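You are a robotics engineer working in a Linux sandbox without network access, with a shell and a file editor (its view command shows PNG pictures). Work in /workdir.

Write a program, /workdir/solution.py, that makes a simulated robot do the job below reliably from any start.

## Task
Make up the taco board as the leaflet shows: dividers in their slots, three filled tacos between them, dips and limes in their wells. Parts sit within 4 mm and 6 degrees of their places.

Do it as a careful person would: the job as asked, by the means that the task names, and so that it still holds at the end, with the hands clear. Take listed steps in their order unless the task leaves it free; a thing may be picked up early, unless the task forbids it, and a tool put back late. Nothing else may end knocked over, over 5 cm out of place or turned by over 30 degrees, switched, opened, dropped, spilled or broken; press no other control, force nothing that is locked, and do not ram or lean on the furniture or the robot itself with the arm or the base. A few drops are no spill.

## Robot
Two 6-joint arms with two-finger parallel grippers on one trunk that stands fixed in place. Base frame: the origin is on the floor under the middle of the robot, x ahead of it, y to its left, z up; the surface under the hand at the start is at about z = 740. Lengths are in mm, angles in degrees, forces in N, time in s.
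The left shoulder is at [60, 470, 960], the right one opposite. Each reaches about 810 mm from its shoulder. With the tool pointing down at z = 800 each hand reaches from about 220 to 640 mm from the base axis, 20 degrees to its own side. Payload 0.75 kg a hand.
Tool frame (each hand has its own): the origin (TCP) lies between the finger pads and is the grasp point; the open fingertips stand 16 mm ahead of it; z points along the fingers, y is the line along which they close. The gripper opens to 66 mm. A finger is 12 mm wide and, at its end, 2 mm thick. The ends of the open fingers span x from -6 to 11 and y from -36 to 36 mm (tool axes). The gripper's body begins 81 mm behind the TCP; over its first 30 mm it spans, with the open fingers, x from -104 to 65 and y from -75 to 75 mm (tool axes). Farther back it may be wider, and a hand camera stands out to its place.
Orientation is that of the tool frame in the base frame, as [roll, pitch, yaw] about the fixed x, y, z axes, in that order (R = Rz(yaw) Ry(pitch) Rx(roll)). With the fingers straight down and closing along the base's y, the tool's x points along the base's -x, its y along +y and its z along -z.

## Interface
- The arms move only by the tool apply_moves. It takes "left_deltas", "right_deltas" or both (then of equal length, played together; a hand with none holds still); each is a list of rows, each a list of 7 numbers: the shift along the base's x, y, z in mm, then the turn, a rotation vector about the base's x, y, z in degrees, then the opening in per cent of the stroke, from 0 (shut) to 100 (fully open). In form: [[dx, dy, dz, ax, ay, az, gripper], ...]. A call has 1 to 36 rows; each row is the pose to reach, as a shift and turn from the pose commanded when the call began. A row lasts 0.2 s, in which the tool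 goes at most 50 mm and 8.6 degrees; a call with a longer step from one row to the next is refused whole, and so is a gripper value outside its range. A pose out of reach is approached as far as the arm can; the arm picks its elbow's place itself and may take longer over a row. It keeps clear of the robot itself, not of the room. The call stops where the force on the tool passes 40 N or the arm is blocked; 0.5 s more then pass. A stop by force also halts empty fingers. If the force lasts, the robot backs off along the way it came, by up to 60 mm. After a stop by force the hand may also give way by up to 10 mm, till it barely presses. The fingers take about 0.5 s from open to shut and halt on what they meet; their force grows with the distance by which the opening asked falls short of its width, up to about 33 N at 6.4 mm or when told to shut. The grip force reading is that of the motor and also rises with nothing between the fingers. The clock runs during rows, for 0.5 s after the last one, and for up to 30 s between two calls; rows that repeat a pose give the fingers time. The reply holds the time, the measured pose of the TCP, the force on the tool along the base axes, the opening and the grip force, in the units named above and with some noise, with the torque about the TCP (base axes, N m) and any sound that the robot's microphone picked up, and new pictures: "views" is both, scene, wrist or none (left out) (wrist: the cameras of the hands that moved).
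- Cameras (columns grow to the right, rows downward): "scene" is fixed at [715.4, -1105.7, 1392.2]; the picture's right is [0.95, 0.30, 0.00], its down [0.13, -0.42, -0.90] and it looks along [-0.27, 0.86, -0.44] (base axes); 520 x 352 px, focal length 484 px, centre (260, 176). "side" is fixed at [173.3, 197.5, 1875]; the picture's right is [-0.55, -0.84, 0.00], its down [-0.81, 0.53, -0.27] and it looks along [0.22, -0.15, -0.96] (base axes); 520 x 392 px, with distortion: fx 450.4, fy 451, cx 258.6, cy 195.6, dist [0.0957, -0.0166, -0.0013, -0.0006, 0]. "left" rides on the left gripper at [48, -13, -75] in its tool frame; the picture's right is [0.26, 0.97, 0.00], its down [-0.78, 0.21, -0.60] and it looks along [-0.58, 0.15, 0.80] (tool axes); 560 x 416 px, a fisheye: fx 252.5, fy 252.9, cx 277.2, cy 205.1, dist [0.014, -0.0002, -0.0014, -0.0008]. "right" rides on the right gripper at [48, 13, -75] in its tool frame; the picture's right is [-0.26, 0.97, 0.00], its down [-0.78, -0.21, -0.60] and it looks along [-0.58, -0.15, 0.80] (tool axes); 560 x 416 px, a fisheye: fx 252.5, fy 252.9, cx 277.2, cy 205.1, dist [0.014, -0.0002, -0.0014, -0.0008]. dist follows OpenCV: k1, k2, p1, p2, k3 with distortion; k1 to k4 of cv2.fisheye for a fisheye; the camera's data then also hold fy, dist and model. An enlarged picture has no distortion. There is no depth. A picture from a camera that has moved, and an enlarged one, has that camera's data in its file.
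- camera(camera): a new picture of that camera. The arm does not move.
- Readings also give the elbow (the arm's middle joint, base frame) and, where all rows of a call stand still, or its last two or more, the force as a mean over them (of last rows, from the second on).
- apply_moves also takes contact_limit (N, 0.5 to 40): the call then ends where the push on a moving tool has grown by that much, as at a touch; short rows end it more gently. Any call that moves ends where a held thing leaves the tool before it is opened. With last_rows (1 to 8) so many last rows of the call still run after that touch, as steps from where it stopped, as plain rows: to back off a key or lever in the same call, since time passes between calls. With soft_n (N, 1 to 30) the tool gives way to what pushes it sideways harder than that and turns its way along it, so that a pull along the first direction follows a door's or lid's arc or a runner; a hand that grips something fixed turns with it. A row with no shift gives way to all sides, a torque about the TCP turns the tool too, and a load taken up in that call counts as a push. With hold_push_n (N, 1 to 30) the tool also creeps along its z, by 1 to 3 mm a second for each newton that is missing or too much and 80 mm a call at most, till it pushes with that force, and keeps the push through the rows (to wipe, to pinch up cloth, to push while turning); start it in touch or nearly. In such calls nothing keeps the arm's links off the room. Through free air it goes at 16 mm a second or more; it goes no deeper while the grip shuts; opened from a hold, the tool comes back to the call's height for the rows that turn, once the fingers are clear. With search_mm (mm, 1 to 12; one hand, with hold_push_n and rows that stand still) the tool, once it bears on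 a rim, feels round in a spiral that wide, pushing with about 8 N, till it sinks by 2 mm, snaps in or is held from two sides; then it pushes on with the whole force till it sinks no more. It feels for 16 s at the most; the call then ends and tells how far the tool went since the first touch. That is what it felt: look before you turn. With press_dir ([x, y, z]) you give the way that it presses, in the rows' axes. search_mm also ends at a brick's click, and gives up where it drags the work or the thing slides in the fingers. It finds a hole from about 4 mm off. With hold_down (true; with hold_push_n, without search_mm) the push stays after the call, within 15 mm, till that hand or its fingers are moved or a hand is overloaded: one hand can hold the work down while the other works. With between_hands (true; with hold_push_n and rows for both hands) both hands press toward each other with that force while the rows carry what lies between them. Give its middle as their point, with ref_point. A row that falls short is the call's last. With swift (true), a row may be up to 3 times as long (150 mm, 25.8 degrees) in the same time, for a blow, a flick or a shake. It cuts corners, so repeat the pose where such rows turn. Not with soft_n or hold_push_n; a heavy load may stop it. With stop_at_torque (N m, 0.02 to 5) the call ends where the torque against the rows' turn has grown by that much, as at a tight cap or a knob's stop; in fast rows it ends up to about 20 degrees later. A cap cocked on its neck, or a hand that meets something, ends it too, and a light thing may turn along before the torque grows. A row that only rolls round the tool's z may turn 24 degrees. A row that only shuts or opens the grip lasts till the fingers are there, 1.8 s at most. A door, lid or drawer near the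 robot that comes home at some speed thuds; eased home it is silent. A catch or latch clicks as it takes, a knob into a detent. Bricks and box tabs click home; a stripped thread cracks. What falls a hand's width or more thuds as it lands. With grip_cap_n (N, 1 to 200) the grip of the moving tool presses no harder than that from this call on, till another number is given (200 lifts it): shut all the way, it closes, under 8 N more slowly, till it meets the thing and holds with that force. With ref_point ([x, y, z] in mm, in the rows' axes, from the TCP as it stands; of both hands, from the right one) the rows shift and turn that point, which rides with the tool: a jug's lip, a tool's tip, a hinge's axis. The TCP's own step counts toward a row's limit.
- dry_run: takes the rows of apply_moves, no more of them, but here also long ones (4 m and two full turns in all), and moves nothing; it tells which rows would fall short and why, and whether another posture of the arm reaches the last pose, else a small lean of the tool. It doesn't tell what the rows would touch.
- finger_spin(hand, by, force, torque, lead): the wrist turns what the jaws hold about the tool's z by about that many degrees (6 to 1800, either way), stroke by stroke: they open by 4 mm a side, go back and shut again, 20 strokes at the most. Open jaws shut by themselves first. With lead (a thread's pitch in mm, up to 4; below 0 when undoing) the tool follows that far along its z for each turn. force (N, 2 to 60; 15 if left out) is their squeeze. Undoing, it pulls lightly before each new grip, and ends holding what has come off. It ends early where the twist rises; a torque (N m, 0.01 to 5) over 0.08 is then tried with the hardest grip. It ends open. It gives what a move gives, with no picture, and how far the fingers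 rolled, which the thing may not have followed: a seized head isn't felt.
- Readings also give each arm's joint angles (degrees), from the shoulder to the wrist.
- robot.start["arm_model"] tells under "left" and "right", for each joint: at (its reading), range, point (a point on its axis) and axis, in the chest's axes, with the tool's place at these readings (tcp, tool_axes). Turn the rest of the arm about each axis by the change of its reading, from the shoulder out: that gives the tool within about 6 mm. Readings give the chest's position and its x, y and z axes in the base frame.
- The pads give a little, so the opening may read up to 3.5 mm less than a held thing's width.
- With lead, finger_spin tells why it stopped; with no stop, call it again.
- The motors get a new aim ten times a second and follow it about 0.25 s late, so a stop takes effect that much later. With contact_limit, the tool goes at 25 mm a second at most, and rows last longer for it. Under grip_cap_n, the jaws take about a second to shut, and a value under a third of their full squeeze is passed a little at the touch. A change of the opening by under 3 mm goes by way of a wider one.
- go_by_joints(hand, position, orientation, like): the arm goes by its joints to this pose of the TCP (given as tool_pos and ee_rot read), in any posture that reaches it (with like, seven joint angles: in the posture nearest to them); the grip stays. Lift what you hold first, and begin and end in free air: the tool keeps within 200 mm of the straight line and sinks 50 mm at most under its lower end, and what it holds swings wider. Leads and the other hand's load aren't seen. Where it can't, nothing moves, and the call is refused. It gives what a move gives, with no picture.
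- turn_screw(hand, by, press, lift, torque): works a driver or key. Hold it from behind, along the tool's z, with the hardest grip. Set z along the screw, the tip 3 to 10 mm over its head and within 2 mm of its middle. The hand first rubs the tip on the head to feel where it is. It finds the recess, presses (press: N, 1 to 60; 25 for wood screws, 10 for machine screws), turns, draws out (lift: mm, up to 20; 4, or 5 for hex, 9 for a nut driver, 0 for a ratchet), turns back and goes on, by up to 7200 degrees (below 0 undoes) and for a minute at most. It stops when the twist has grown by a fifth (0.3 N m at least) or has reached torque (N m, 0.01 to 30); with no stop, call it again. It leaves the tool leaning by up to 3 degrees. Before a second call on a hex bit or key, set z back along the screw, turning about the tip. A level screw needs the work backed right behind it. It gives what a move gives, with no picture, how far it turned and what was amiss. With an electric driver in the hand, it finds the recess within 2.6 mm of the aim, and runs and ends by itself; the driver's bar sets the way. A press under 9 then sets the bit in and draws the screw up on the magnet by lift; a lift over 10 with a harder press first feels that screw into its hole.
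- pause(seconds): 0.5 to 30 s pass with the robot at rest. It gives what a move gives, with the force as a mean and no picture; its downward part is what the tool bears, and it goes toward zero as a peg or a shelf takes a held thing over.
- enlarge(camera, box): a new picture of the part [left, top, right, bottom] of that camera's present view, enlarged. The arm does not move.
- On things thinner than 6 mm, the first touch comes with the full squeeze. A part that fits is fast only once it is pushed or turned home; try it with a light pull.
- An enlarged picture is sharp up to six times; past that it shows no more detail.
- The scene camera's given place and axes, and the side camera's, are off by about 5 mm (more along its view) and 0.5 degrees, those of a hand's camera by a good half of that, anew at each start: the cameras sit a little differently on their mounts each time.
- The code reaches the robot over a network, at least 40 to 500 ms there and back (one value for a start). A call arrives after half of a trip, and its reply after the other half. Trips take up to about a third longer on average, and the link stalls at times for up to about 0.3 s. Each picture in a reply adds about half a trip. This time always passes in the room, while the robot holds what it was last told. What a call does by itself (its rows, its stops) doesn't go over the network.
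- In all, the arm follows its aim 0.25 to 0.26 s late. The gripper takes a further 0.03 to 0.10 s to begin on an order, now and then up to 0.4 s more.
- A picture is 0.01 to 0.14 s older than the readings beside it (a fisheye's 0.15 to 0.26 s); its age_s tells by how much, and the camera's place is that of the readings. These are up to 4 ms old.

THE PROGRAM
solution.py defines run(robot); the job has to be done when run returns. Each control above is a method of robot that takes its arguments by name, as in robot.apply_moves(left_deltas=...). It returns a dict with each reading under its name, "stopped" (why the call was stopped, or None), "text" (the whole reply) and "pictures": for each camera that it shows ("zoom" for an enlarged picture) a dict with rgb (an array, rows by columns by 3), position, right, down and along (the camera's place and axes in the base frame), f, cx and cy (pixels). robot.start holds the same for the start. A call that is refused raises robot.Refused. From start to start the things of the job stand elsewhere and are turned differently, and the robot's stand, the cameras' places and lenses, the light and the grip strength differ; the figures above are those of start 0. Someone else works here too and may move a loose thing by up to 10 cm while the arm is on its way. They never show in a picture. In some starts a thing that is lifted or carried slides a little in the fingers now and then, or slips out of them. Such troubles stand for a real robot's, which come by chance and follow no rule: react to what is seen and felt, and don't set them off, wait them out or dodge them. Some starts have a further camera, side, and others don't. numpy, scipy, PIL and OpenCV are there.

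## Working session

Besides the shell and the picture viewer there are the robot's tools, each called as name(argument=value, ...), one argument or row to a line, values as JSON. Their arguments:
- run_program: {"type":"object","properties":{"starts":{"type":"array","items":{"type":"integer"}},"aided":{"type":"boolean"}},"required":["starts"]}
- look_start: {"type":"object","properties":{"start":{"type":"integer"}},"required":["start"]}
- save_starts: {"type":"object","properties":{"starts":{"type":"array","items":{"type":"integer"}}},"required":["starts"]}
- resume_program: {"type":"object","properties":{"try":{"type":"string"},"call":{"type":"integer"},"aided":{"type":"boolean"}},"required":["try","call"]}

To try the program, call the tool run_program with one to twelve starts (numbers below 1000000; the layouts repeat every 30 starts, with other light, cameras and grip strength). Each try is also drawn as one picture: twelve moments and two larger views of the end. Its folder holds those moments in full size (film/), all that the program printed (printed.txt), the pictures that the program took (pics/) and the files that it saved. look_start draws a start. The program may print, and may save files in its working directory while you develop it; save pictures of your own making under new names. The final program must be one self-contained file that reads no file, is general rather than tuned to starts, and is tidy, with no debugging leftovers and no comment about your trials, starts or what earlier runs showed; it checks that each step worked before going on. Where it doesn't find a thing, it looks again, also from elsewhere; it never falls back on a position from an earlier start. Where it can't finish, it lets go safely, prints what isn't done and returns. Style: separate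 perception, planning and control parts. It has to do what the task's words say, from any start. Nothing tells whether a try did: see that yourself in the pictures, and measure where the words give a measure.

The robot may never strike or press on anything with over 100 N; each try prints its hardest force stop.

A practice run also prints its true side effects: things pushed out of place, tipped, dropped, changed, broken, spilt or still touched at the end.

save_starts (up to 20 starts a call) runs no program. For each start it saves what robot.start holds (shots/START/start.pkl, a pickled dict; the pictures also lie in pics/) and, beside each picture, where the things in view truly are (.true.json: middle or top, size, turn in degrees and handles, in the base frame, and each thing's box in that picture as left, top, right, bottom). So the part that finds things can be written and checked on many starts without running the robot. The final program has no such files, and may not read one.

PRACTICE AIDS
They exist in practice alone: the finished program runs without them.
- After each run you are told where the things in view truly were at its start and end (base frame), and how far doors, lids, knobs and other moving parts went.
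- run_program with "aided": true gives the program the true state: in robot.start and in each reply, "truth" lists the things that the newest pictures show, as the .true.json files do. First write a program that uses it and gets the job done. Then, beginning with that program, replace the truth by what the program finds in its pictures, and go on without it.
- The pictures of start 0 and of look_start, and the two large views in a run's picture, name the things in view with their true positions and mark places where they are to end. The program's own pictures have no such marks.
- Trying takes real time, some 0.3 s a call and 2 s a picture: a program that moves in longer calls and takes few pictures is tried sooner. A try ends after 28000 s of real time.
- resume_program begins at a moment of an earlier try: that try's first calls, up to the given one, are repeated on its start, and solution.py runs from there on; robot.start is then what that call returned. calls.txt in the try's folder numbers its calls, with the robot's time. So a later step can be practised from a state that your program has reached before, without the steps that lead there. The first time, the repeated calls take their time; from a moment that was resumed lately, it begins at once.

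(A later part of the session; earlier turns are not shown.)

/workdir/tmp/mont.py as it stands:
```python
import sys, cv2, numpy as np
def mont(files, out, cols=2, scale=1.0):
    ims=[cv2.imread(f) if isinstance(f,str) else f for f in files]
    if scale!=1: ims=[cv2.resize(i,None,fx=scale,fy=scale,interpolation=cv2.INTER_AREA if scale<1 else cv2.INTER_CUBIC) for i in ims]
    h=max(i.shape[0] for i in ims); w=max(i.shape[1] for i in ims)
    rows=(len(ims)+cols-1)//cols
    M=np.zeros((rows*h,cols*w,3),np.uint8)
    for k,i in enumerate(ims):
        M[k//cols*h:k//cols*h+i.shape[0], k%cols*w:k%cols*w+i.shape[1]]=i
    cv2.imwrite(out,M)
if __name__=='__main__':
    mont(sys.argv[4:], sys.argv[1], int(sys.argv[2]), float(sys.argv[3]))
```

```bash
cd /workdir && cat src/e_planning.py
```

```text
# =============================================================================
# Planning
# =============================================================================

@dataclass
class Grip:
    """How a kind is held: its width, the height of the point pinched, and how far the tips go past that."""

    width: float
    height: float
    depth: float
    offsets: tuple
    force: float


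GRIPS = {
    DIVIDER: Grip(18.0, 29.0, 7.0, (0, -11, 11, -22, 22), 28.0),
    SHELL: Grip(51.0, 56.0, 10.0, (0,), 8.0),
    MEAT: Grip(24.0, 12.0, 2.0, (0, -16, 16, -32, 32), 18.0),
    CHEESE: Grip(24.0, 7.0, 3.0, (0, -14, 14, -28, 28), 15.0),
    TOMATO: Grip(25.0, 7.0, 3.0, (0,), 12.0),
    AVOCADO: Grip(25.0, 7.0, 3.0, (0,), 12.0),
    LIME: Grip(46.0, 23.0, 8.0, (0,), 15.0),
    CREAM: Grip(54.0, 25.0, 7.0, (0,), 22.0),
    SALSA: Grip(54.0, 25.0, 7.0, (0,), 22.0),
}
RELEASE_GAP = 3.0


def finger_points():
    """Points on one finger, from its inner face outward."""
    depth, along, out = grid([0, 4, 8, 12, 17, 23, 30, 38, 47, 58, 70], [-1, 0, 1], [0, 1]).T
    return np.column_stack([along * np.minimum(6 + 0.36 * depth, 27.5),
                            np.where(out, np.minimum(2.5 + 0.42 * depth, 29), 0.085 * depth), depth])


FINGER = finger_points()
HAND_BODY = np.vstack([
    grid([-22, 24], [-76, -57, -38, 38, 57, 76], [90]), grid([-22, 24], [-76, 76], [120]),  # rail
    grid([-52], [-24, 0, 24], [86]), grid([-65], [-24, 0, 24], [98]),  # camera
    grid([45, 80, 115], [-25, 0, 25], [114]), grid([128], [-25, 25], [140]),  # bracket
    grid([-40, 40], [-40, 40], [165, 205, 250]),  # wrist
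])


def hand_points(opening):
    finger = FINGER + [0, opening / 2, 0]
    return np.vstack([finger, finger * [1, -1, 1], HAND_BODY])


def clearance(poses, points, things):
    """For each pose, the room that the points leave above or beside the things; less for points far out."""
    placed = apply(poses, points).reshape(-1, 3)
    gaps = np.minimum(placed[:, Z] - TABLE, 30.0)
    for thing in things:
        shape, local = thing.kind.shape, apply(inv(thing.pose), placed)
        near = np.flatnonzero(((local > shape.corners.min(0) - 30) & (local < shape.corners.max(0) + 30)).all(1))
        for planes in shape.covers:
            gaps[near] = np.minimum(gaps[near], (local[near] @ planes[:, :3].T + planes[:, 3]).max(1, initial=-99))
    return (gaps.reshape(-1, len(points)) - np.clip(0.06 * (points[:, Z] - 30), 0, 6)).min(1)


def raised(arm, poses, rise):
    """The hand's poses lifted, and drawn toward the shoulder where the arm would fall short."""
    wrist = origin(poses) + HAND_LENGTH * poses[..., :3, Z] - arm.shoulder
    reach, radius = np.maximum(norm(wrist, axis=-1), 596.0), norm(wrist[..., :2], axis=-1)
    pull = np.minimum(np.sqrt(reach ** 2 - (wrist[..., Z] + rise) ** 2) / radius, 1) - 1
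    return shift(wrist[..., X] * pull, wrist[..., Y] * pull, rise) @ poses


def hover(poses):
    """Where the hand waits to see what it is to grasp, or has just let go."""
    return shift(z=34.0) @ poses @ shift(z=32.0)


def strain(arm, poses):
    """A cost for nearing the arm's limits on the way down to each pose."""
    slack = np.minimum(arm.slack(poses), arm.slack(shift(z=34.0) @ poses))
    return np.where(slack > 0, np.exp(-slack / 6) + (arm.joints_for(poses)[..., 5] / 200) ** 2, np.inf)


def grasps(kind, askew=False):
    """Poses of the hand in a part's frame, with their costs; askew ones serve only to fetch it nearer."""
    grip = GRIPS[kind]
    twists = np.add.outer((0, -18, 18, -35, 35) if askew and kind.period else (0,),
                          (0, 180) if kind.period == 360 else (0,)).ravel()
    leans = (0, 8, 16, 24, 30, 36, 41, 46, 50, 54, -8, -16, -24, -32, -40)
    offset, twist, roll, lean = grid(grip.offsets, twists, (0, -8, 8, -16, 16) if askew else (0,), leans).T
    poses = (shift(offset, 0, grip.height + 2.5 * np.sin(np.radians(abs(lean))) + 0.12 * abs(roll)) @ turn(Z, twist)
             @ turn(X, roll) @ turn(Y, -lean) @ shift(z=-grip.depth))
    return poses, ((lean - 5) / 32) ** 2 + (offset / 22) ** 2 + (wrap(twist, 180) / 20) ** 2 + (roll / 8) ** 2


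def symmetries(kind):
    return turn(Z, np.arange(0, 360, kind.period or 15))


def pick_costs(arm, part, hands, others):
    """For hand poses in the part's frame: the cost of picking it up so, and the opening to come with."""
    poses = part.pose @ hands
    base = strain(arm, poses)
    skew = np.arccos(np.minimum(abs(hands[:, Y, Y]), 1)) if part.kind.period else np.arcsin(abs(hands[:, Z, Y]))
    span = ((GRIPS[part.kind].width + 16 * np.sin(skew)) / np.cos(skew)).round()
    costs, openings = np.full(len(poses), np.inf), np.zeros(len(poses))
    for width, gap in itertools.product(np.unique(span), (7.0, 4.5, 2.5)):
        index, opening = np.flatnonzero(np.isfinite(base) & (span == width)), min(width + 2 * gap, STROKE)
        room = np.minimum(clearance(poses[index], hand_points(opening), others),
                          clearance(hover(poses[index]), hand_points(STROKE), others) - 3)
        cost = base[index] + np.where(room > -3, 0.4 * np.maximum(3.5 - room, 0) ** 2, np.inf) + 10 / gap ** 2
        openings[index] = np.where(cost < costs[index], opening, openings[index])
        costs[index] = np.minimum(cost, costs[index])
    return costs, openings


def release_rise(kind, poses, others):
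    """How far above each pose the fingers must stay, as they do not fit down into a shell."""
    rises, points = np.zeros(len(poses)), hand_points(GRIPS[kind].width + RELEASE_GAP)
    most = 36.0 if kind in (MEAT, CHEESE, TOMATO, AVOCADO) else 4.0
    for step in most / 2 ** np.arange(1, 6):
        rises += step * (clearance(shift(z=rises + step) @ poses, points, others) < 0.8)
    return np.where(rises < 0.95 * most, rises, np.inf)


def place_costs(arm, kind, poses, others):
    costs = strain(arm, poses)
    index = np.flatnonzero(np.isfinite(costs))
    rises = release_rise(kind, poses[index], others)
    room = clearance(shift(z=np.minimum(rises, 99)) @ poses[index], HAND_BODY, others)
    costs[index] += rises / 20 + (np.maximum(10 - room, 0) / 6) ** 2
    return costs


@dataclass
class Move:
    """One pick and place: the hand's pose in the part's frame, and where the part is to stand."""

    cost: float
    arm: ArmModel
    part: Thing
    grasp: np.ndarray
    opening: float
    goal: np.ndarray
    final: bool


class Options:
    """For each of a set of grasps, the cheapest way for one arm to pick a part up with it."""

    def __init__(self, arm, part, others, askew=False):
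        self.arm, self.part = arm, part
        self.hands, own_costs = grasps(part.kind, askew)
        turns = symmetries(part.kind)
        costs, openings = (values.reshape(len(turns), -1) for values in
                           pick_costs(arm, part, (turns[:, None] @ self.hands).reshape(-1, 4, 4), others))
        self.costs, self.turns = costs.min(0) + own_costs, turns[costs.argmin(0)]
        self.openings = np.choose(costs.argmin(0), openings)

    def move(self, further_costs, goals, final):
        best = np.argmin(self.costs + further_costs)
        return Move((self.costs + further_costs)[best], self.arm, self.part, self.turns[best] @ self.hands[best],
                    self.openings[best], goals[best] @ inv(self.turns[best]), final)


def endings(arm, kind, goal, others):
    """For each plain grasp, the cost of setting the part in its place, and the turn in which to."""
    goals = goal @ symmetries(kind)
    costs = place_costs(arm, kind, (goals[:, None] @ grasps(kind)[0]).reshape(-1, 4, 4), others).reshape(len(goals), -1)
    return costs.min(0), goals[costs.argmin(0)]


def resting_spots(kind, things):
    """Poses on the board and the trays where a part can stand for a while, well clear of all else."""
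    spots = []
    for floor in (thing for thing in things if thing.kind in FLOORS):
        half = floor.kind.shape.size[:2] / 2
        pitch = 12 if floor.kind is BOARD else 36
        x, y, yaw = grid(np.arange(-half[X], half[X], pitch), np.arange(-half[Y], half[Y], pitch),
                         np.arange(0, kind.period or 1, 30)).T
        local = shift(x, y, FLOORS[floor.kind]) @ turn(Z, yaw)
        foot = apply(local, prism(kind.shape.footprint, 0))[..., :2]
        fits = (abs(foot) < half - (3 if floor.kind is BOARD else 22)).all((1, 2))
        if floor.kind is BOARD:
            core = (foot + foot.mean(1, keepdims=True)) / 2
            for hole in HOLES:
                fits &= ~(abs(core - hole.mean(0)) < np.ptp(hole, axis=0) / 2 + 3).all(2).any(1)
        poses = floor.pose @ local[fits]
        body = np.vstack([kind.shape.points[::4], [0, 0, 0]]) * [1, 1, 0] + [0, 0, 16]
        body = np.vstack([body, body * [0.5, 0.5, 1]])
        spots.append(poses[clearance(poses, body, [Thing(thing.kind, shift(z=40) @ thing.pose)
                                                   for thing in things if thing.kind not in FLOORS]) > 12])
    return np.vstack(spots)


def relay(part, finishes, others, askew):
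    """The best move to a resting spot from which an arm can take the part on to its place."""
    kind, turns = part.kind, symmetries(part.kind)
    spots, (hands, own_costs) = resting_spots(kind, others), grasps(kind)

    def reach_costs(arm, poses, costs):
        few = np.argsort(costs)[:12]
        return (strain(arm, spots[:, None, None] @ turns[:, None] @ poses[few]) + costs[few]).min((1, 2))

    starts = [Options(arm, part, others, askew) for arm in finishes]
    bounds = (np.min([reach_costs(start.arm, start.hands, start.costs) for start in starts], 0)
              + np.min([reach_costs(arm, hands, own_costs + costs) for arm, (costs, _) in finishes.items()], 0))
    moves = []
    for index in np.argsort(bounds)[:60]:
        if bounds[index] + 0.8 >= min((move.cost for move in moves), default=np.inf):
            break
        resting = Thing(kind, spots[index])
        onward = min(Options(arm, resting, others).move(*finish, True).cost for arm, finish in finishes.items())
        for start in starts:
            few = np.argsort(start.costs)[:12]
            costs = np.full((len(turns), len(start.hands)), np.inf)
            costs[:, few] = pick_costs(start.arm, resting, (turns[:, None] @ start.hands[few]).reshape(-1, 4, 4),
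                                       others)[0].reshape(len(turns), -1)
            moves.append(start.move(costs.min(0) + onward, resting.pose @ turns[costs.argmin(0)], False))
    return moves


def next_move(arms, parts, goal, things):
    """The best move that brings one of the parts to the goal, or nearer to it; None if there is none."""
    moves = []
    for stage in ("direct", "relay", "askew"):
        for part in parts:
            others = [thing for thing in things if thing is not part]
            finishes = {arm: endings(arm, part.kind, goal, others) for arm in arms}
            if stage == "direct":
                moves += [Options(arm, part, others).move(*finishes[arm], True) for arm in arms]
            else:
                moves += relay(part, finishes, others, stage == "askew")
        best = min(moves, key=lambda move: move.cost + (0.0 if move.final else 2.5))
        if best.cost < (7.0 if stage == "direct" else 12.0):
            break
    return best if np.isfinite(best.cost) else None


def eased(length, speed):
    """Fractions of a way, one for each row, that start and end gently."""
    rows = int(np.ceil(max(2, 1.7 * length / speed, 1.8 * length ** (1 / 3))))
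    time = np.arange(1, rows + 1) / rows
    return time ** 3 * (10 - 15 * time + 6 * time ** 2)


def straight(start, end, speed=14.0):
    step = step_between(start, end)
    return np.array([nudged(start, part * step) for part in eased(max(norm(step[:3]), 4 * norm(step[3:])), speed)])


def swing(arm, stations, speed):
    """A path by the joints from the first pose to the last that passes near those between."""
    def way(joints):
        steps = step_between(arm.hand(joints[:-1]), arm.hand(joints[1:]))
        return np.append(0, np.cumsum(np.maximum(norm(steps[:, :3], axis=1), 5.6 * norm(steps[:, 3:], axis=1)) + 1e-6))

    def along(lengths):
        return np.column_stack([np.interp(lengths, marks, column) for column in dense.T])

    corners = arm.joints_for(np.array(stations))
    dense = np.vstack([np.linspace(a, b, 8) for a, b in zip(corners, corners[1:])])
    marks = way(dense)
    lengths = eased(marks[-1], speed) * marks[-1]
    blend = np.minimum(np.minimum(lengths, marks[-1] - lengths), 25.0)
    return arm.hand((along(lengths - blend) + along(lengths) + along(lengths + blend)) / 3)


def route(arm, start, end, points, things, speed):
    """The lowest path on which the points that ride with the hand keep clear of the things."""
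    heights = np.array([origin(start)[Z], origin(end)[Z]])
    needed = min(14.0, clearance(np.array([start, end]), points, things).min() - 1.5)
    paths = []
    for rise in (0, 15, 30, 45, 60, 80, 100, 130, 170, 220):
        lifts = np.maximum(heights.min() + rise - heights, 0)
        stations = [start, raised(arm, start, lifts[0]), raised(arm, end, lifts[1]), end]
        paths.append((clearance(swing(arm, stations, 15.0), points, things).min(), -rise, stations))
        if paths[-1][0] >= needed:
            break
    return swing(arm, max(paths)[2], speed)


def vantage(arm, target, aside=0.0, back=0.0, height=1220.0, spin=20.0):
    """A pose that points the fingers at the target, with the wrist that high, aside and back from it."""
    offset = target[:2] - arm.shoulder[:2]
    bearing = np.degrees(np.arctan2(offset[1], offset[0])) + aside * arm.sign
    radius = np.clip(norm(offset) - back, 200.0, np.sqrt(585.0 ** 2 - (height - arm.shoulder[Z]) ** 2))
    wrist = origin(shift(*arm.shoulder[:2], height) @ turn(Z, bearing) @ shift(radius))
    up = unit(wrist - target)
    left = unit(np.cross(up, turn(Z, bearing)[:3, X]))
    pose = shift(*wrist)
    pose[:3, :3] = np.transpose([np.cross(left, up), left, up])
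    return pose @ turn(Z, spin * arm.sign) @ shift(z=-HAND_LENGTH)
```

```bash
cd /workdir && cat src/f_control.py src/g_job.py src/z_dev.py
```

```text
# =============================================================================
# Control
# =============================================================================

class Drive:
    """Moves one arm along paths of true hand poses, making up for sag and joint friction.

    A joint stands still until its order lies beyond a certain play, so each order leads
    its joint by that play.  A Kalman filter learns from the readings what is left over:
    the offset of the robot's commanded pose, more sag, more play, and the load's weight.
    """

    ROW_SHIFT, ROW_TURN, MOST_ROWS = 48.0, 8.3, 36
    OFFSET, SAG, PLAY, LOAD = slice(0, 6), slice(6, 12), slice(12, 18), slice(18, 19)
    SOFTNESS = np.degrees([1, 1, 1, 4, 4, 4]) / 140e3
    NOISE = np.array([0.35] * 3 + [0.16] * 3)

    def __init__(self, robot, model):
        self.robot, self.model, self.side = robot, model, model.side
        self.grip = STROKE
        self.sense, self.learnt = np.zeros(6), np.zeros(19)
        self.doubt = np.diag([1.5, 1.5, 2.0, 0.4, 0.4, 0.3] + [0.02, 0.1, 0.1, 0.05, 0.05, 0.02]
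                             + [0.03, 0.08, 0.05, 0.04, 0.04, 0.04] + [0.0]) ** 2
        self._read(robot.start)
        self.order = self._order_for(self.joints) + [0, 0.31, 0.07, 0, 0, 0]

    @property
    def pose(self):
        return self.model.hand(self.joints)

    def follow(self, *legs, openings=None, look=False, free=True):
        """Go along the legs, each with its opening; free says that the hand is to end without touching."""
        rows, joints, travel = [], self.joints, np.zeros(6)
        for leg, opening in zip(legs, openings or [self.grip] * len(legs)):
            aims = self.model.joints_for(leg)
            for index, aim in enumerate(aims):
                ahead = aims[index:] - joints
                ahead = ahead[(abs(ahead) > 0.025).argmax(0), range(6)]
                sense = np.where(abs(ahead) > 0.025, np.sign(ahead), self.sense if index else 0)
                changed, self.sense = sense != self.sense, sense
                if index == 0 and changed.any():
                    rows.append(np.append(self._order_for(joints), opening))
                travel = np.where(changed, 0, travel) + abs(aim - joints)
                joints = aim
                rows.append(np.append(self._order_for(joints), opening))
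        self._send(rows + rows[-1:] * (2 if look else 1), look)
        if free and not self.stopped and abs(self.joints - joints).max() < 1.2:
            self._learn((travel > 0.15) & (self.sense != 0))

    def set_fingers(self, opening, force=None):
        self._send([np.append(self.order, opening)] * 3, **({} if force is None else {"grip_cap_n": force}))

    def expect_load(self, weight):
        self._forget(self.LOAD, 0.5 * weight)
        self.learnt[self.LOAD] = weight

    def feel_for_hole(self):
        self._send([np.append(self.order, self.grip)] * 2, hold_push_n=7, search_mm=3, press_dir=[0, 0, -1])
        self._start_afresh(4.0)

    def _tool(self, joints):
        return self.model.forward(joints) @ inv(TOOL_TO_HAND)

    def _jacobian(self, joints):
        """The tool's shift in the base's axes and turn in its own, for a degree of each joint."""
        here, moved = self._tool(joints), self._tool(joints + 0.01 * np.eye(6))
        return np.hstack([origin(moved) - origin(here), step_between(here, moved)[:, 3:]]).T / 0.01

    def _effects(self, jacobian):
        """What each state of the filter adds to the orders."""
        return np.column_stack([-inv(jacobian), np.eye(6), np.diag(self.sense), np.degrees(jacobian[Z]) * self.SOFTNESS])

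    def _order_for(self, joints):
        angles = np.radians([joints[1], joints[1] + joints[2], joints[3], joints[4]])
        (upper, fore, twist, bend), cos = np.sin(angles), np.cos(angles)
        sag = [0, 0.1 + 1.05 * upper + 0.66 * fore, 0.39 * fore - 0.02, -0.64 * fore * twist * bend,
               0.31 * (cos[1] * bend + fore * cos[2] * cos[3]), 0]
        play = [0.14, 0.76 + 0.57 * upper, 0.35, 0.08, 0.15, 0.13]
        return joints - sag + self.sense * play + self._effects(self._jacobian(joints)) @ self.learnt

    def _learn(self, moved):
        effects = self._effects(self._jacobian(self.joints))[moved]
        noise = effects[:, self.OFFSET] * self.NOISE
        self.doubt[self.SAG, self.SAG] += np.diag([0.004, 0.02, 0.015, 0.01, 0.01, 0.005]) ** 2
        spread = effects @ self.doubt @ effects.T + noise @ noise.T + 0.03 ** 2 * np.eye(len(effects))
        surprise = (self.order - self._order_for(self.joints))[moved]
        gain = self.doubt @ effects.T @ inv(spread) / max(1.0, surprise @ inv(spread) @ surprise / 20)
        self.learnt += gain @ surprise
        self.doubt -= gain @ effects @ self.doubt
        offset = self.learnt[self.OFFSET]
        tool = shift(*offset[:3]) @ nudged(self._tool(self.order), offset * [0, 0, 0, 1, 1, 1])
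        self.order, self.learnt[self.OFFSET] = self.model.inverse(tool @ TOOL_TO_HAND), 0

    def _forget(self, states, spread):
        self.doubt[states], self.doubt[:, states] = 0, 0
        self.doubt[states, states] = np.diag(np.atleast_1d(spread)) ** 2

    def _start_afresh(self, doubt):
        """After a stop the robot commands the pose at which it stands."""
        self.order, self.sense = self.joints, np.zeros(6)
        self._forget(self.OFFSET, doubt * np.array([1, 1, 1, 0.2, 0.2, 0.2]))

    def _read(self, reply):
        self.joints = self.model.inverse(self.model.read_pose(reply))
        self.opening = reply[self.side + "_opening"]
        self.stopped = reply.get("stopped")
        self.picture = (reply.get("pictures") or {}).get(self.side)

    def _send(self, aims, look=False, **options):
        rows, last = [], self.order
        for *order, opening in aims:
            step = step_between(self._tool(last), self._tool(np.array(order)))
            pieces = int(max(norm(step[:3]) / self.ROW_SHIFT, norm(step[3:]) / self.ROW_TURN)) + 1
            rows += [np.append(row, opening) for row in np.linspace(last, order, pieces + (pieces > 2) + 1)[1:]]
            last = np.array(order)
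        for first in range(0, len(rows), self.MOST_ROWS):
            batch = np.array(rows[first:first + self.MOST_ROWS])
            start, poses = self._tool(self.order), self._tool(batch[:, :6])
            turns = Rotation.from_matrix(poses[:, :3, :3] @ start[:3, :3].T).as_rotvec(degrees=True)
            deltas = np.column_stack([origin(poses) - origin(start), turns, np.minimum(batch[:, 6] / STROKE, 1) * 100])
            views = "wrist" if look and first + self.MOST_ROWS >= len(rows) else "none"
            self._read(self.robot.apply_moves(**{self.side + "_deltas": deltas.tolist()}, views=views, **options))
            self.order, self.grip = batch[-1, :6], batch[-1, 6]
            if self.stopped:
                self._start_afresh(1.0)
                return


# =============================================================================
# The job
# =============================================================================

class Setback(Exception):
    """A step did not work, and the job goes on from a new look."""


class Job:
    CALIBRATION_VIEWS = [(0, 60, 1220, 30), (22, 130, 1120, 110), (0, 230, 1090, 20), (-12, 130, 1120, -70),
                         (0, 0, 1120, -110)]
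    SURVEY = {"left": [(290, 60, 30), (620, 130, 25), (520, 330, 15), (540, 560, -10), (330, 600, -20), (310, 330, 20)],
              "right": [(290, -80, 30), (500, -150, 25), (720, -230, 15), (520, -400, 5), (320, -400, 10)]}

    def __init__(self, robot):
        self.arms = [ArmModel(side, robot.start) for side in ("right", "left")]
        self.drives = {arm: Drive(robot, arm) for arm in self.arms}
        self.parked = set()
        self.steps = leaflet_steps()
        self.scene = None

    def view(self, arm):
        drive = self.drives[arm]
        return View(arm, drive.joints, drive.opening, drive.picture)

    def travel(self, arm, goal, look=False):
        drive = self.drives[arm]
        things = self.scene.things() if self.scene else []
        drive.follow(route(arm, drive.pose, goal, hand_points(STROKE), things, 45.0), openings=[STROKE], look=look)
        if drive.stopped:
            raise Setback(f"the {arm.side} arm was stopped on its way")
        return self.view(arm) if look else None

    def park(self, arm):
        if arm not in self.parked:
            self.travel(arm, shift(330, 470 * arm.sign, 960))
            self.parked.add(arm)

    def look(self, arm, pose):
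        for other in self.arms:
            if other is not arm:
                self.park(other)
        self.parked.discard(arm)
        return self.travel(arm, pose, look=True)

    def survey(self):
        return [self.look(arm, vantage(arm, np.array([x, y, TABLE]), spin=spin))
                for arm in self.arms for x, y, spin in self.SURVEY[arm.side]]

    def get_bearings(self):
        views = self.survey()
        middle = origin(likely_poses(BOARD, views, 1)[0]) + [0, 0, BOARD_TOP]
        close = [self.look(arm, vantage(arm, middle, *how)) for arm in self.arms[::-1] for how in self.CALIBRATION_VIEWS]
        board, sighted = calibrate(self.arms, close)
        note("calibrated", len(sighted), origin(board), heading(board))  #DEV
        for view in views:
            view.refresh()
        self.scene = Scene(board, find_furniture(views + close))
        self.scene.loose = detect([place.kind for step in self.steps for place in step], views + close, self.scene.things())

    def pick(self, move):
        arm, part, drive = move.arm, move.part, self.drives[move.arm]
        view = self.look(arm, hover(part.pose @ move.grasp))
        seen = self.scene.locate(part, view)
        if seen is None:
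            raise Setback(f"the {part.kind.name} is not where it was")
        seen = level(seen, origin(seen)[Z])
        aim = seen @ move.grasp
        above = shift(z=GRIPS[part.kind].depth + 18) @ aim
        drive.follow(straight(drive.pose, above), straight(above, aim), openings=[move.opening] * 2)
        note("  at grasp", origin(drive.pose) - origin(aim), step_between(aim, drive.pose)[3:])  #DEV
        held = inv(drive.pose) @ seen
        drive.set_fingers(0.0, GRIPS[part.kind].force)
        note("  gripped", drive.opening)  #DEV
        if abs(drive.opening - GRIPS[part.kind].width) > 6:
            raise Setback(f"the fingers missed the {part.kind.name}")
        drive.expect_load(0.4)
        self.scene.loose.remove(part)
        offset = origin(inv(held))
        grasp = move.grasp.copy()
        grasp[:3, 3] = offset - grasp[:3, Y] * (grasp[:3, Y] @ (offset - origin(grasp)))
        return inv(grasp)

    def carry(self, move, held):
        arm, kind, drive = move.arm, move.part.kind, self.drives[move.arm]
        things = self.scene.things()
        points = np.vstack([hand_points(drive.opening), apply(held, kind.shape.points[::3])])
        aim = move.goal @ inv(held)
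        rises = np.arange(12, 90, 3)
        over = shift(z=rises[np.argmax(clearance(shift(z=rises) @ aim, points, things) > 11)]) @ aim
        lifted = shift(z=26) @ drive.pose
        drive.follow(straight(drive.pose, lifted), route(arm, lifted, over, points, things, 38.0), look=move.final)
        note("  carried", origin(drive.pose) - origin(over), drive.opening, drive.stopped)  #DEV
        if drive.stopped:
            raise Setback(f"the {kind.name} slipped")

    def put(self, move, held, place):
        arm, kind, drive = move.arm, move.part.kind, self.drives[move.arm]
        goal = move.goal
        if move.final:
            view = self.view(arm)
            seen = self.scene.locate_held(kind, drive.pose @ held, view)
            if seen is not None:
                held = inv(drive.pose) @ seen
            goal = self.scene.locate_board(view, [Thing(kind, drive.pose @ held)]) @ inv(self.scene.board.pose) @ goal
        aim = goal @ inv(held)
        rise = release_rise(kind, aim[None], self.scene.things())[0]
        aim = shift(z=min(rise, 36) or -0.7) @ aim
        sunk = max(BOARD_TOP - origin(place.pose)[Z], 0) if move.final else 0
        for hop in range(4):
            above = shift(z=sunk + 4 if sunk else origin(drive.pose)[Z] - origin(aim)[Z] - 5) @ aim
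            drive.follow(straight(drive.pose, above))
            note("  above", origin(drive.pose) - origin(above), step_between(above, drive.pose)[3:])  #DEV
            drive.follow(straight(drive.pose, aim), free=False)
            note("  down", rise, origin(drive.pose) - origin(aim), step_between(aim, drive.pose)[3:])  #DEV
            if not sunk or origin(drive.pose)[Z] - origin(aim)[Z] < sunk - 3:
                break
        else:
            drive.feel_for_hole()
            note("  felt", origin(drive.pose) - origin(aim), step_between(aim, drive.pose)[3:])  #DEV
        opening = GRIPS[kind].width + (RELEASE_GAP if rise else 8)
        drive.set_fingers(opening)
        drive.expect_load(0.0)
        move.part.pose = move.goal
        up = shift(z=26) @ drive.pose
        drive.follow(straight(drive.pose, up), straight(up, hover(drive.pose)), openings=[opening, STROKE], look=move.final)
        if move.final:
            self.scene.placed[place] = move.part
            self.scene.locate(move.part, self.view(arm))
        else:
            self.scene.loose.append(move.part)

    def fill(self, place):
        for attempt in range(3):
            parts = [part for part in self.scene.loose if part.kind is place.kind]
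            move = next_move(self.arms, parts, self.scene.board.pose @ place.pose, self.scene.things()) if parts else None
            if move is None:
                return
            note("move", place.kind.name, move.arm.side, move.final, move.cost, move.opening, origin(move.part.pose), origin(move.goal), Rotation.from_matrix(move.grasp[:3, :3]).as_euler("ZXY", True))  #DEV
            try:
                held = self.pick(move)
                self.carry(move, held)
                self.put(move, held, place)
            except Setback as setback:
                print(setback)
                return
            if place in self.scene.placed:
                return

    def run(self):
        self.get_bearings()
        for step in self.steps:
            for place in step:
                self.fill(place)
        for arm in self.arms:
            self.park(arm)


def run(robot):
    Job(robot).run()


import pickle, time
np.set_printoptions(precision=1, suppress=True, linewidth=200)
_OUT = open("log.txt", "w"); _PK = open("views.pkl", "wb"); _S = dict(n=0, t=0, truth=None, k=0)
def note(*a):
    print(f"[{_S['n']} {_S['t']:.0f}s]", *[round(float(x), 2) if isinstance(x, (float, np.floating)) else x for x in a], file=_OUT, flush=True)
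def sketch(tag, view, kind, expected, match, others):
    _S["k"] += 1
    note(f"   #{_S['k']}", tag, kind.name, step_between(expected, match.pose), match.support, match.colour, match.share)
    pickle.dump(dict(k=_S["k"], n=view.n, tag=tag, side=view.arm.side, errors=view.arm.errors, balance=view.arm.balance, kind=kind.name,
                     expected=expected, pose=match.pose, support=match.support, others=[(t.kind.name, t.pose) for t in others]), _PK); _PK.flush()
_read0, _view0, _run0 = Drive._read, View.__init__, run
def _read(self, reply):
    _read0(self, reply); _S["t"] = reply["time"]; _S["truth"] = reply.get("truth")
    if reply["time"] > 0: _S["n"] += 1
    heard = [l for l in reply.get("text", "").splitlines() if not l.startswith(("time", "left_", "right_", "chest"))]
    if reply.get("stopped") or any(w in l for l in heard for w in ("sound", "heard", "short", "felt", "touch")): note("  !!", " / ".join(heard)[:500])
def _view(self, arm, joints, opening, picture):
    _view0(self, arm, joints, opening, picture); self.n = _S["n"]
    pickle.dump(dict(tag="view", n=self.n, side=arm.side, joints=joints, opening=opening, picture=dict(picture), truth=_S["truth"]), _PK)
Drive._read, View.__init__ = _read, _view
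def run(robot):
    pickle.dump({k: v for k, v in robot.start.items()}, _PK); t0 = time.time()
    try: _run0(robot)
    finally: note("end; wall", time.time() - t0, "cpu", time.process_time()); _PK.flush()
```

```bash
cd /workdir; cat tmp/dev.py; cat tmp/sk.py; cat tmp/q1.py; cat tmp/q2.py
```

```text
import sys,pickle,glob,time,os; sys.path.insert(0,'/workdir/tmp')
from mont import mont
for _f in sorted(glob.glob('/workdir/src/[a-y]_*.py')): exec(compile(open(_f).read(),_f,'exec'))
np.set_printoptions(precision=2,suppress=True,linewidth=220)
NAMES={'taco board':BOARD,'taco divider':DIVIDER,'stand-up shell':SHELL,'taco meat portion':MEAT,'cheese stick':CHEESE,'tomato slice':TOMATO,'avocado slice':AVOCADO}
def true_things(tr): return [Thing(NAMES[t['name']],shift(*t['centre'][:2],t['foot_top_z'][0])@turn(Z,t['yaw']+90)) for t in tr if t['name'] in NAMES]
def draw(view,things,scale=1,crop=None,text=None,others=None,col=(255,0,255)):
    im=cv2.resize(view.rgb[:,:,::-1],None,fx=scale,fy=scale,interpolation=cv2.INTER_CUBIC)
    for t in things:
        c=Contour(view,t.kind,t.pose,[o for o in (things if others is None else others) if o is not t])
        for p,o in zip(c.pixels,c.outline):
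            x,y=np.round((p+.5)*scale-.5).astype(int); im[y:y+1+(scale>1.9),x:x+1+(scale>1.9)]=col if o else (255,255,0)
    if crop is not None:
        P,r=crop; c=(view.project(P[None])[0]*scale); im=cv2.getRectSubPix(im,(r,r),(float(round(c[0]))+.5,float(round(c[1]))+.5))
    if text: cv2.putText(im,text,(2,12),0,.42,(0,0,0),3); cv2.putText(im,text,(2,12),0,.42,(255,255,255),1)
    return im
def survey_runs():
    E=pickle.load(open('/workdir/tmp/boot.pkl','rb'))
    for f in sorted(glob.glob('runs/00[89]_*/log.pkl')):
        st,L=pickle.load(open(f,'rb')); arms={s:ArmModel(s,st) for s in('left','right')}
        for s,a in arms.items(): a.errors=np.delete(E[f,s],[6,7,8])
        yield f[14:16],st,arms,L
def mkviews(arms,L): return [View(arms[l['side']],l['joints'],l['opening'],l['picture']) for l in L]
def cal_runs(only=None):
    C=pickle.load(open('/workdir/tmp/cal2.pkl','rb'))
    for f in sorted(glob.glob('runs/00[89]_*/log.pkl')):
        name=f[14:16]
        if only and name not in only: continue
        st,L=pickle.load(open(f,'rb')); arms={s:ArmModel(s,st) for s in('left','right')}; b,E=C[name]
        for s,a in arms.items(): a.errors,a.balance=E[s]
        T=true_things(st['truth']); M=b@inv(T[0].pose)
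        for t in T: t.pose=M@t.pose
        yield name,arms,T,mkviews(arms,L)
def ortho(V,z=750,pitch=1.5):
    xs, ys = np.arange(950,130,-pitch), np.arange(900,-860,-pitch); P=grid(xs,ys,[z]).reshape(len(xs),len(ys),3); tot=0;w=1e-12
    for v in V:
        p=v.project(P); t=sample(v.free,p)*((v.eye[Z]-z)/norm(v.eye-P,axis=2))**20; tot=tot+t[...,None]*sample(v.rgb,p)*v.arm.balance; w=w+t
    return np.clip(tot/w[...,None],0,255).astype(np.uint8)[:,:,::-1].copy(),lambda p:np.round(np.stack([(900-p[...,1])/pitch,(950-p[...,0])/pitch],-1)).astype(np.int32)
class Zoom(View):
    def __init__(self,p):
        self.p=p; View.__init__(self,None,None,66,dict(p,dist=[0,0,0,0]))
    def refresh(self):
        p=self.p; c=shift(*p['position']); u,_,v=np.linalg.svd(np.transpose([p['right'],p['down'],p['along']])); c[:3,:3]=u@v
        self.camera=c; self.eye=origin(c); self.cells=(self.rgb//6).astype(np.int32)@np.int32([43*43,43,1]); self.free=cv2.erode(np.ones(self.rgb.shape[:2],np.float32),np.ones((7,7)),borderValue=0)
    def project(self,P):
        l=(P-self.eye)@self.camera[:3,:3]; return l[...,:2]/np.maximum(l[...,2:],1)*self.focal+self.centre
    def ground(self,u,v,z):
        d=self.camera[:3,:3]@np.r_[(np.array([u,v])-self.centre)/self.focal,1]; return self.eye+d*(z-self.eye[2])/d[2]
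KN={k.name:k for k in(BOARD,TRAY,BINS,WALL,BEAM,LEAFLET,DIVIDER,SHELL,MEAT,CHEESE,TOMATO,AVOCADO,LIME,CREAM,SALSA)}
def furn(name): return [Thing(KN[n],p) for n,p in pickle.load(open('/workdir/tmp/furn.pkl','rb'))[name]]
import json
def layout_truth(n):
    R={}
    for f in glob.glob(f'/workdir/shots/{n}/pics/*.true.json'):
        for t in json.load(open(f))['things']: R[t['name'],tuple(t['centre'])]=t
    return list(R.values())
def note(*a): pass
def sketch(*a): pass
def load_run(r):
    f=open(glob.glob(f'/workdir/runs/{r}*/views.pkl')[0],'rb'); st=pickle.load(f); V={}; S={}
    try:
        while True:
            d=pickle.load(f)
            if d['tag']=='view': V[d['n']]=d
            else: S[d['k']]=d
    except (EOFError,pickle.UnpicklingError): pass
    return st,V,S
def sk_view(st,V,s):
    a=ArmModel(s['side'],st); a.errors,a.balance=s['errors'],s['balance']; d=V[s['n']]; v=View(a,d['joints'],d['opening'],d['picture']); v.truth=d['truth']
    return v,KN[s['kind']],[Thing(KN[n],p) for n,p in s['others']]
def sk_draw(v,k,pose,oth,text,size=300):
    P=v.project(apply(pose,k.shape.corners)); r=min(max(np.ptp(P,axis=0).max()*1.25,120),416); c=np.clip((P.max(0)+P.min(0))/2,r/2,[560-r/2,416-r/2]); sc=size/r
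    im=cv2.warpAffine(v.rgb[:,:,::-1],np.array([[sc,0,size/2-sc*c[0]],[0,sc,size/2-sc*c[1]]]),(size,size),flags=cv2.INTER_CUBIC); C=Contour(v,k,pose,oth)
    for p,o in zip(C.pixels,C.outline):
        x,y=np.round((p-c)*sc+size/2-.5).astype(int)
        if 0<=x<size and 0<=y<size: im[y:y+2,x:x+2]=(255,0,255) if o else (255,200,0)
    cv2.putText(im,text,(2,12),0,.42,(0,0,0),3); cv2.putText(im,text,(2,12),0,.42,(255,255,255),1); return im
from dev import *
ims=[]; size=int(os.environ.get('S',300))
for a in sys.argv[1:]:
    if '_' in a: st,V,S=load_run(a); continue
    if a[0]=='n': ims.append(cv2.resize(V[int(a[1:])]['picture']['rgb'][:,72:488,::-1],(size,size),interpolation=cv2.INTER_AREA)); continue
    s=S[int(a)]; v,k,oth=sk_view(st,V,s); ims.append(sk_draw(v,k,s['pose'],oth,f"#{a} {s['tag']} {s['support']:.2f}",size))
mont(ims,'tmp/a.png',min(len(ims),1800//size))
from dev import *
LAY=pickle.load(open('tmp/layouts.pkl','rb')); st=pickle.load(open('shots/0/start.pkl','rb')); arms=[ArmModel(s,st) for s in('left','right')]
for n in map(int,sys.argv[1:]):
    T=[Thing(KN[k],p) for k,p in LAY[n]]; B=T[0].pose; done=[]; o=[]; t0=time.time()
    for step in leaflet_steps():
        o.append('|')
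        for pl in step:
            for k in range(4):
                parts=[t for t in T if t.kind is pl.kind and t not in done]
                if not parts: break
                m=next_move(arms,parts,B@pl.pose,T)
                if m is None: o.append('FAIL'); break
                lean=np.degrees(np.arcsin(m.grasp[2,0])); sk='~' if abs(m.grasp[2,1])>.01 or (pl.kind.period and abs(m.grasp[0,1])>.01) else ''
                o.append(f"{m.arm.side[0].upper() if m.final else m.arm.side[0]}{lean:.0f}{sk}"+(f"({m.cost:.0f})" if m.cost>(6 if m.final else 9) else '')); m.part.pose=m.goal
                if m.final: done.append(m.part); break
    print(n,origin(B)[:2].round(),*o,round(time.time()-t0),flush=True)
from dev import *
LAY=pickle.load(open('tmp/layouts.pkl','rb')); st=pickle.load(open('shots/0/start.pkl','rb')); arms=[ArmModel(s,st) for s in('left','right')]
for n in range(30):
    T=[Thing(KN[k],p) for k,p in LAY[n]]
    for t in T:
        if t.kind in GRIPS:
            oth=[o for o in T if o is not t]; c=[Options(a,t,oth).costs.min() for a in arms]
            if min(c)>5:
                O=min([Options(a,t,oth,True) for a in arms],key=lambda o:o.costs.min()); i=O.costs.argmin(); H=t.pose@O.turns[i]@O.hands[i]
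                near=min(oth,key=lambda o:clearance(H[None],hand_points(O.openings[i]),[o])[0])
                print(n,t.kind.name,origin(t.pose).round(),round(heading(t.pose)),np.round(c,1),'askew',O.arm.side,O.costs[i].round(1),Rotation.from_matrix(O.hands[i][:3,:3]).as_euler('ZXY',True).round(),O.openings[i],O.arm.joints_for(H).round(),near.kind.name,clearance(H[None],hand_points(O.openings[i]),oth).round(1),clearance(hover(H[None]),hand_points(66),oth).round(1))
```

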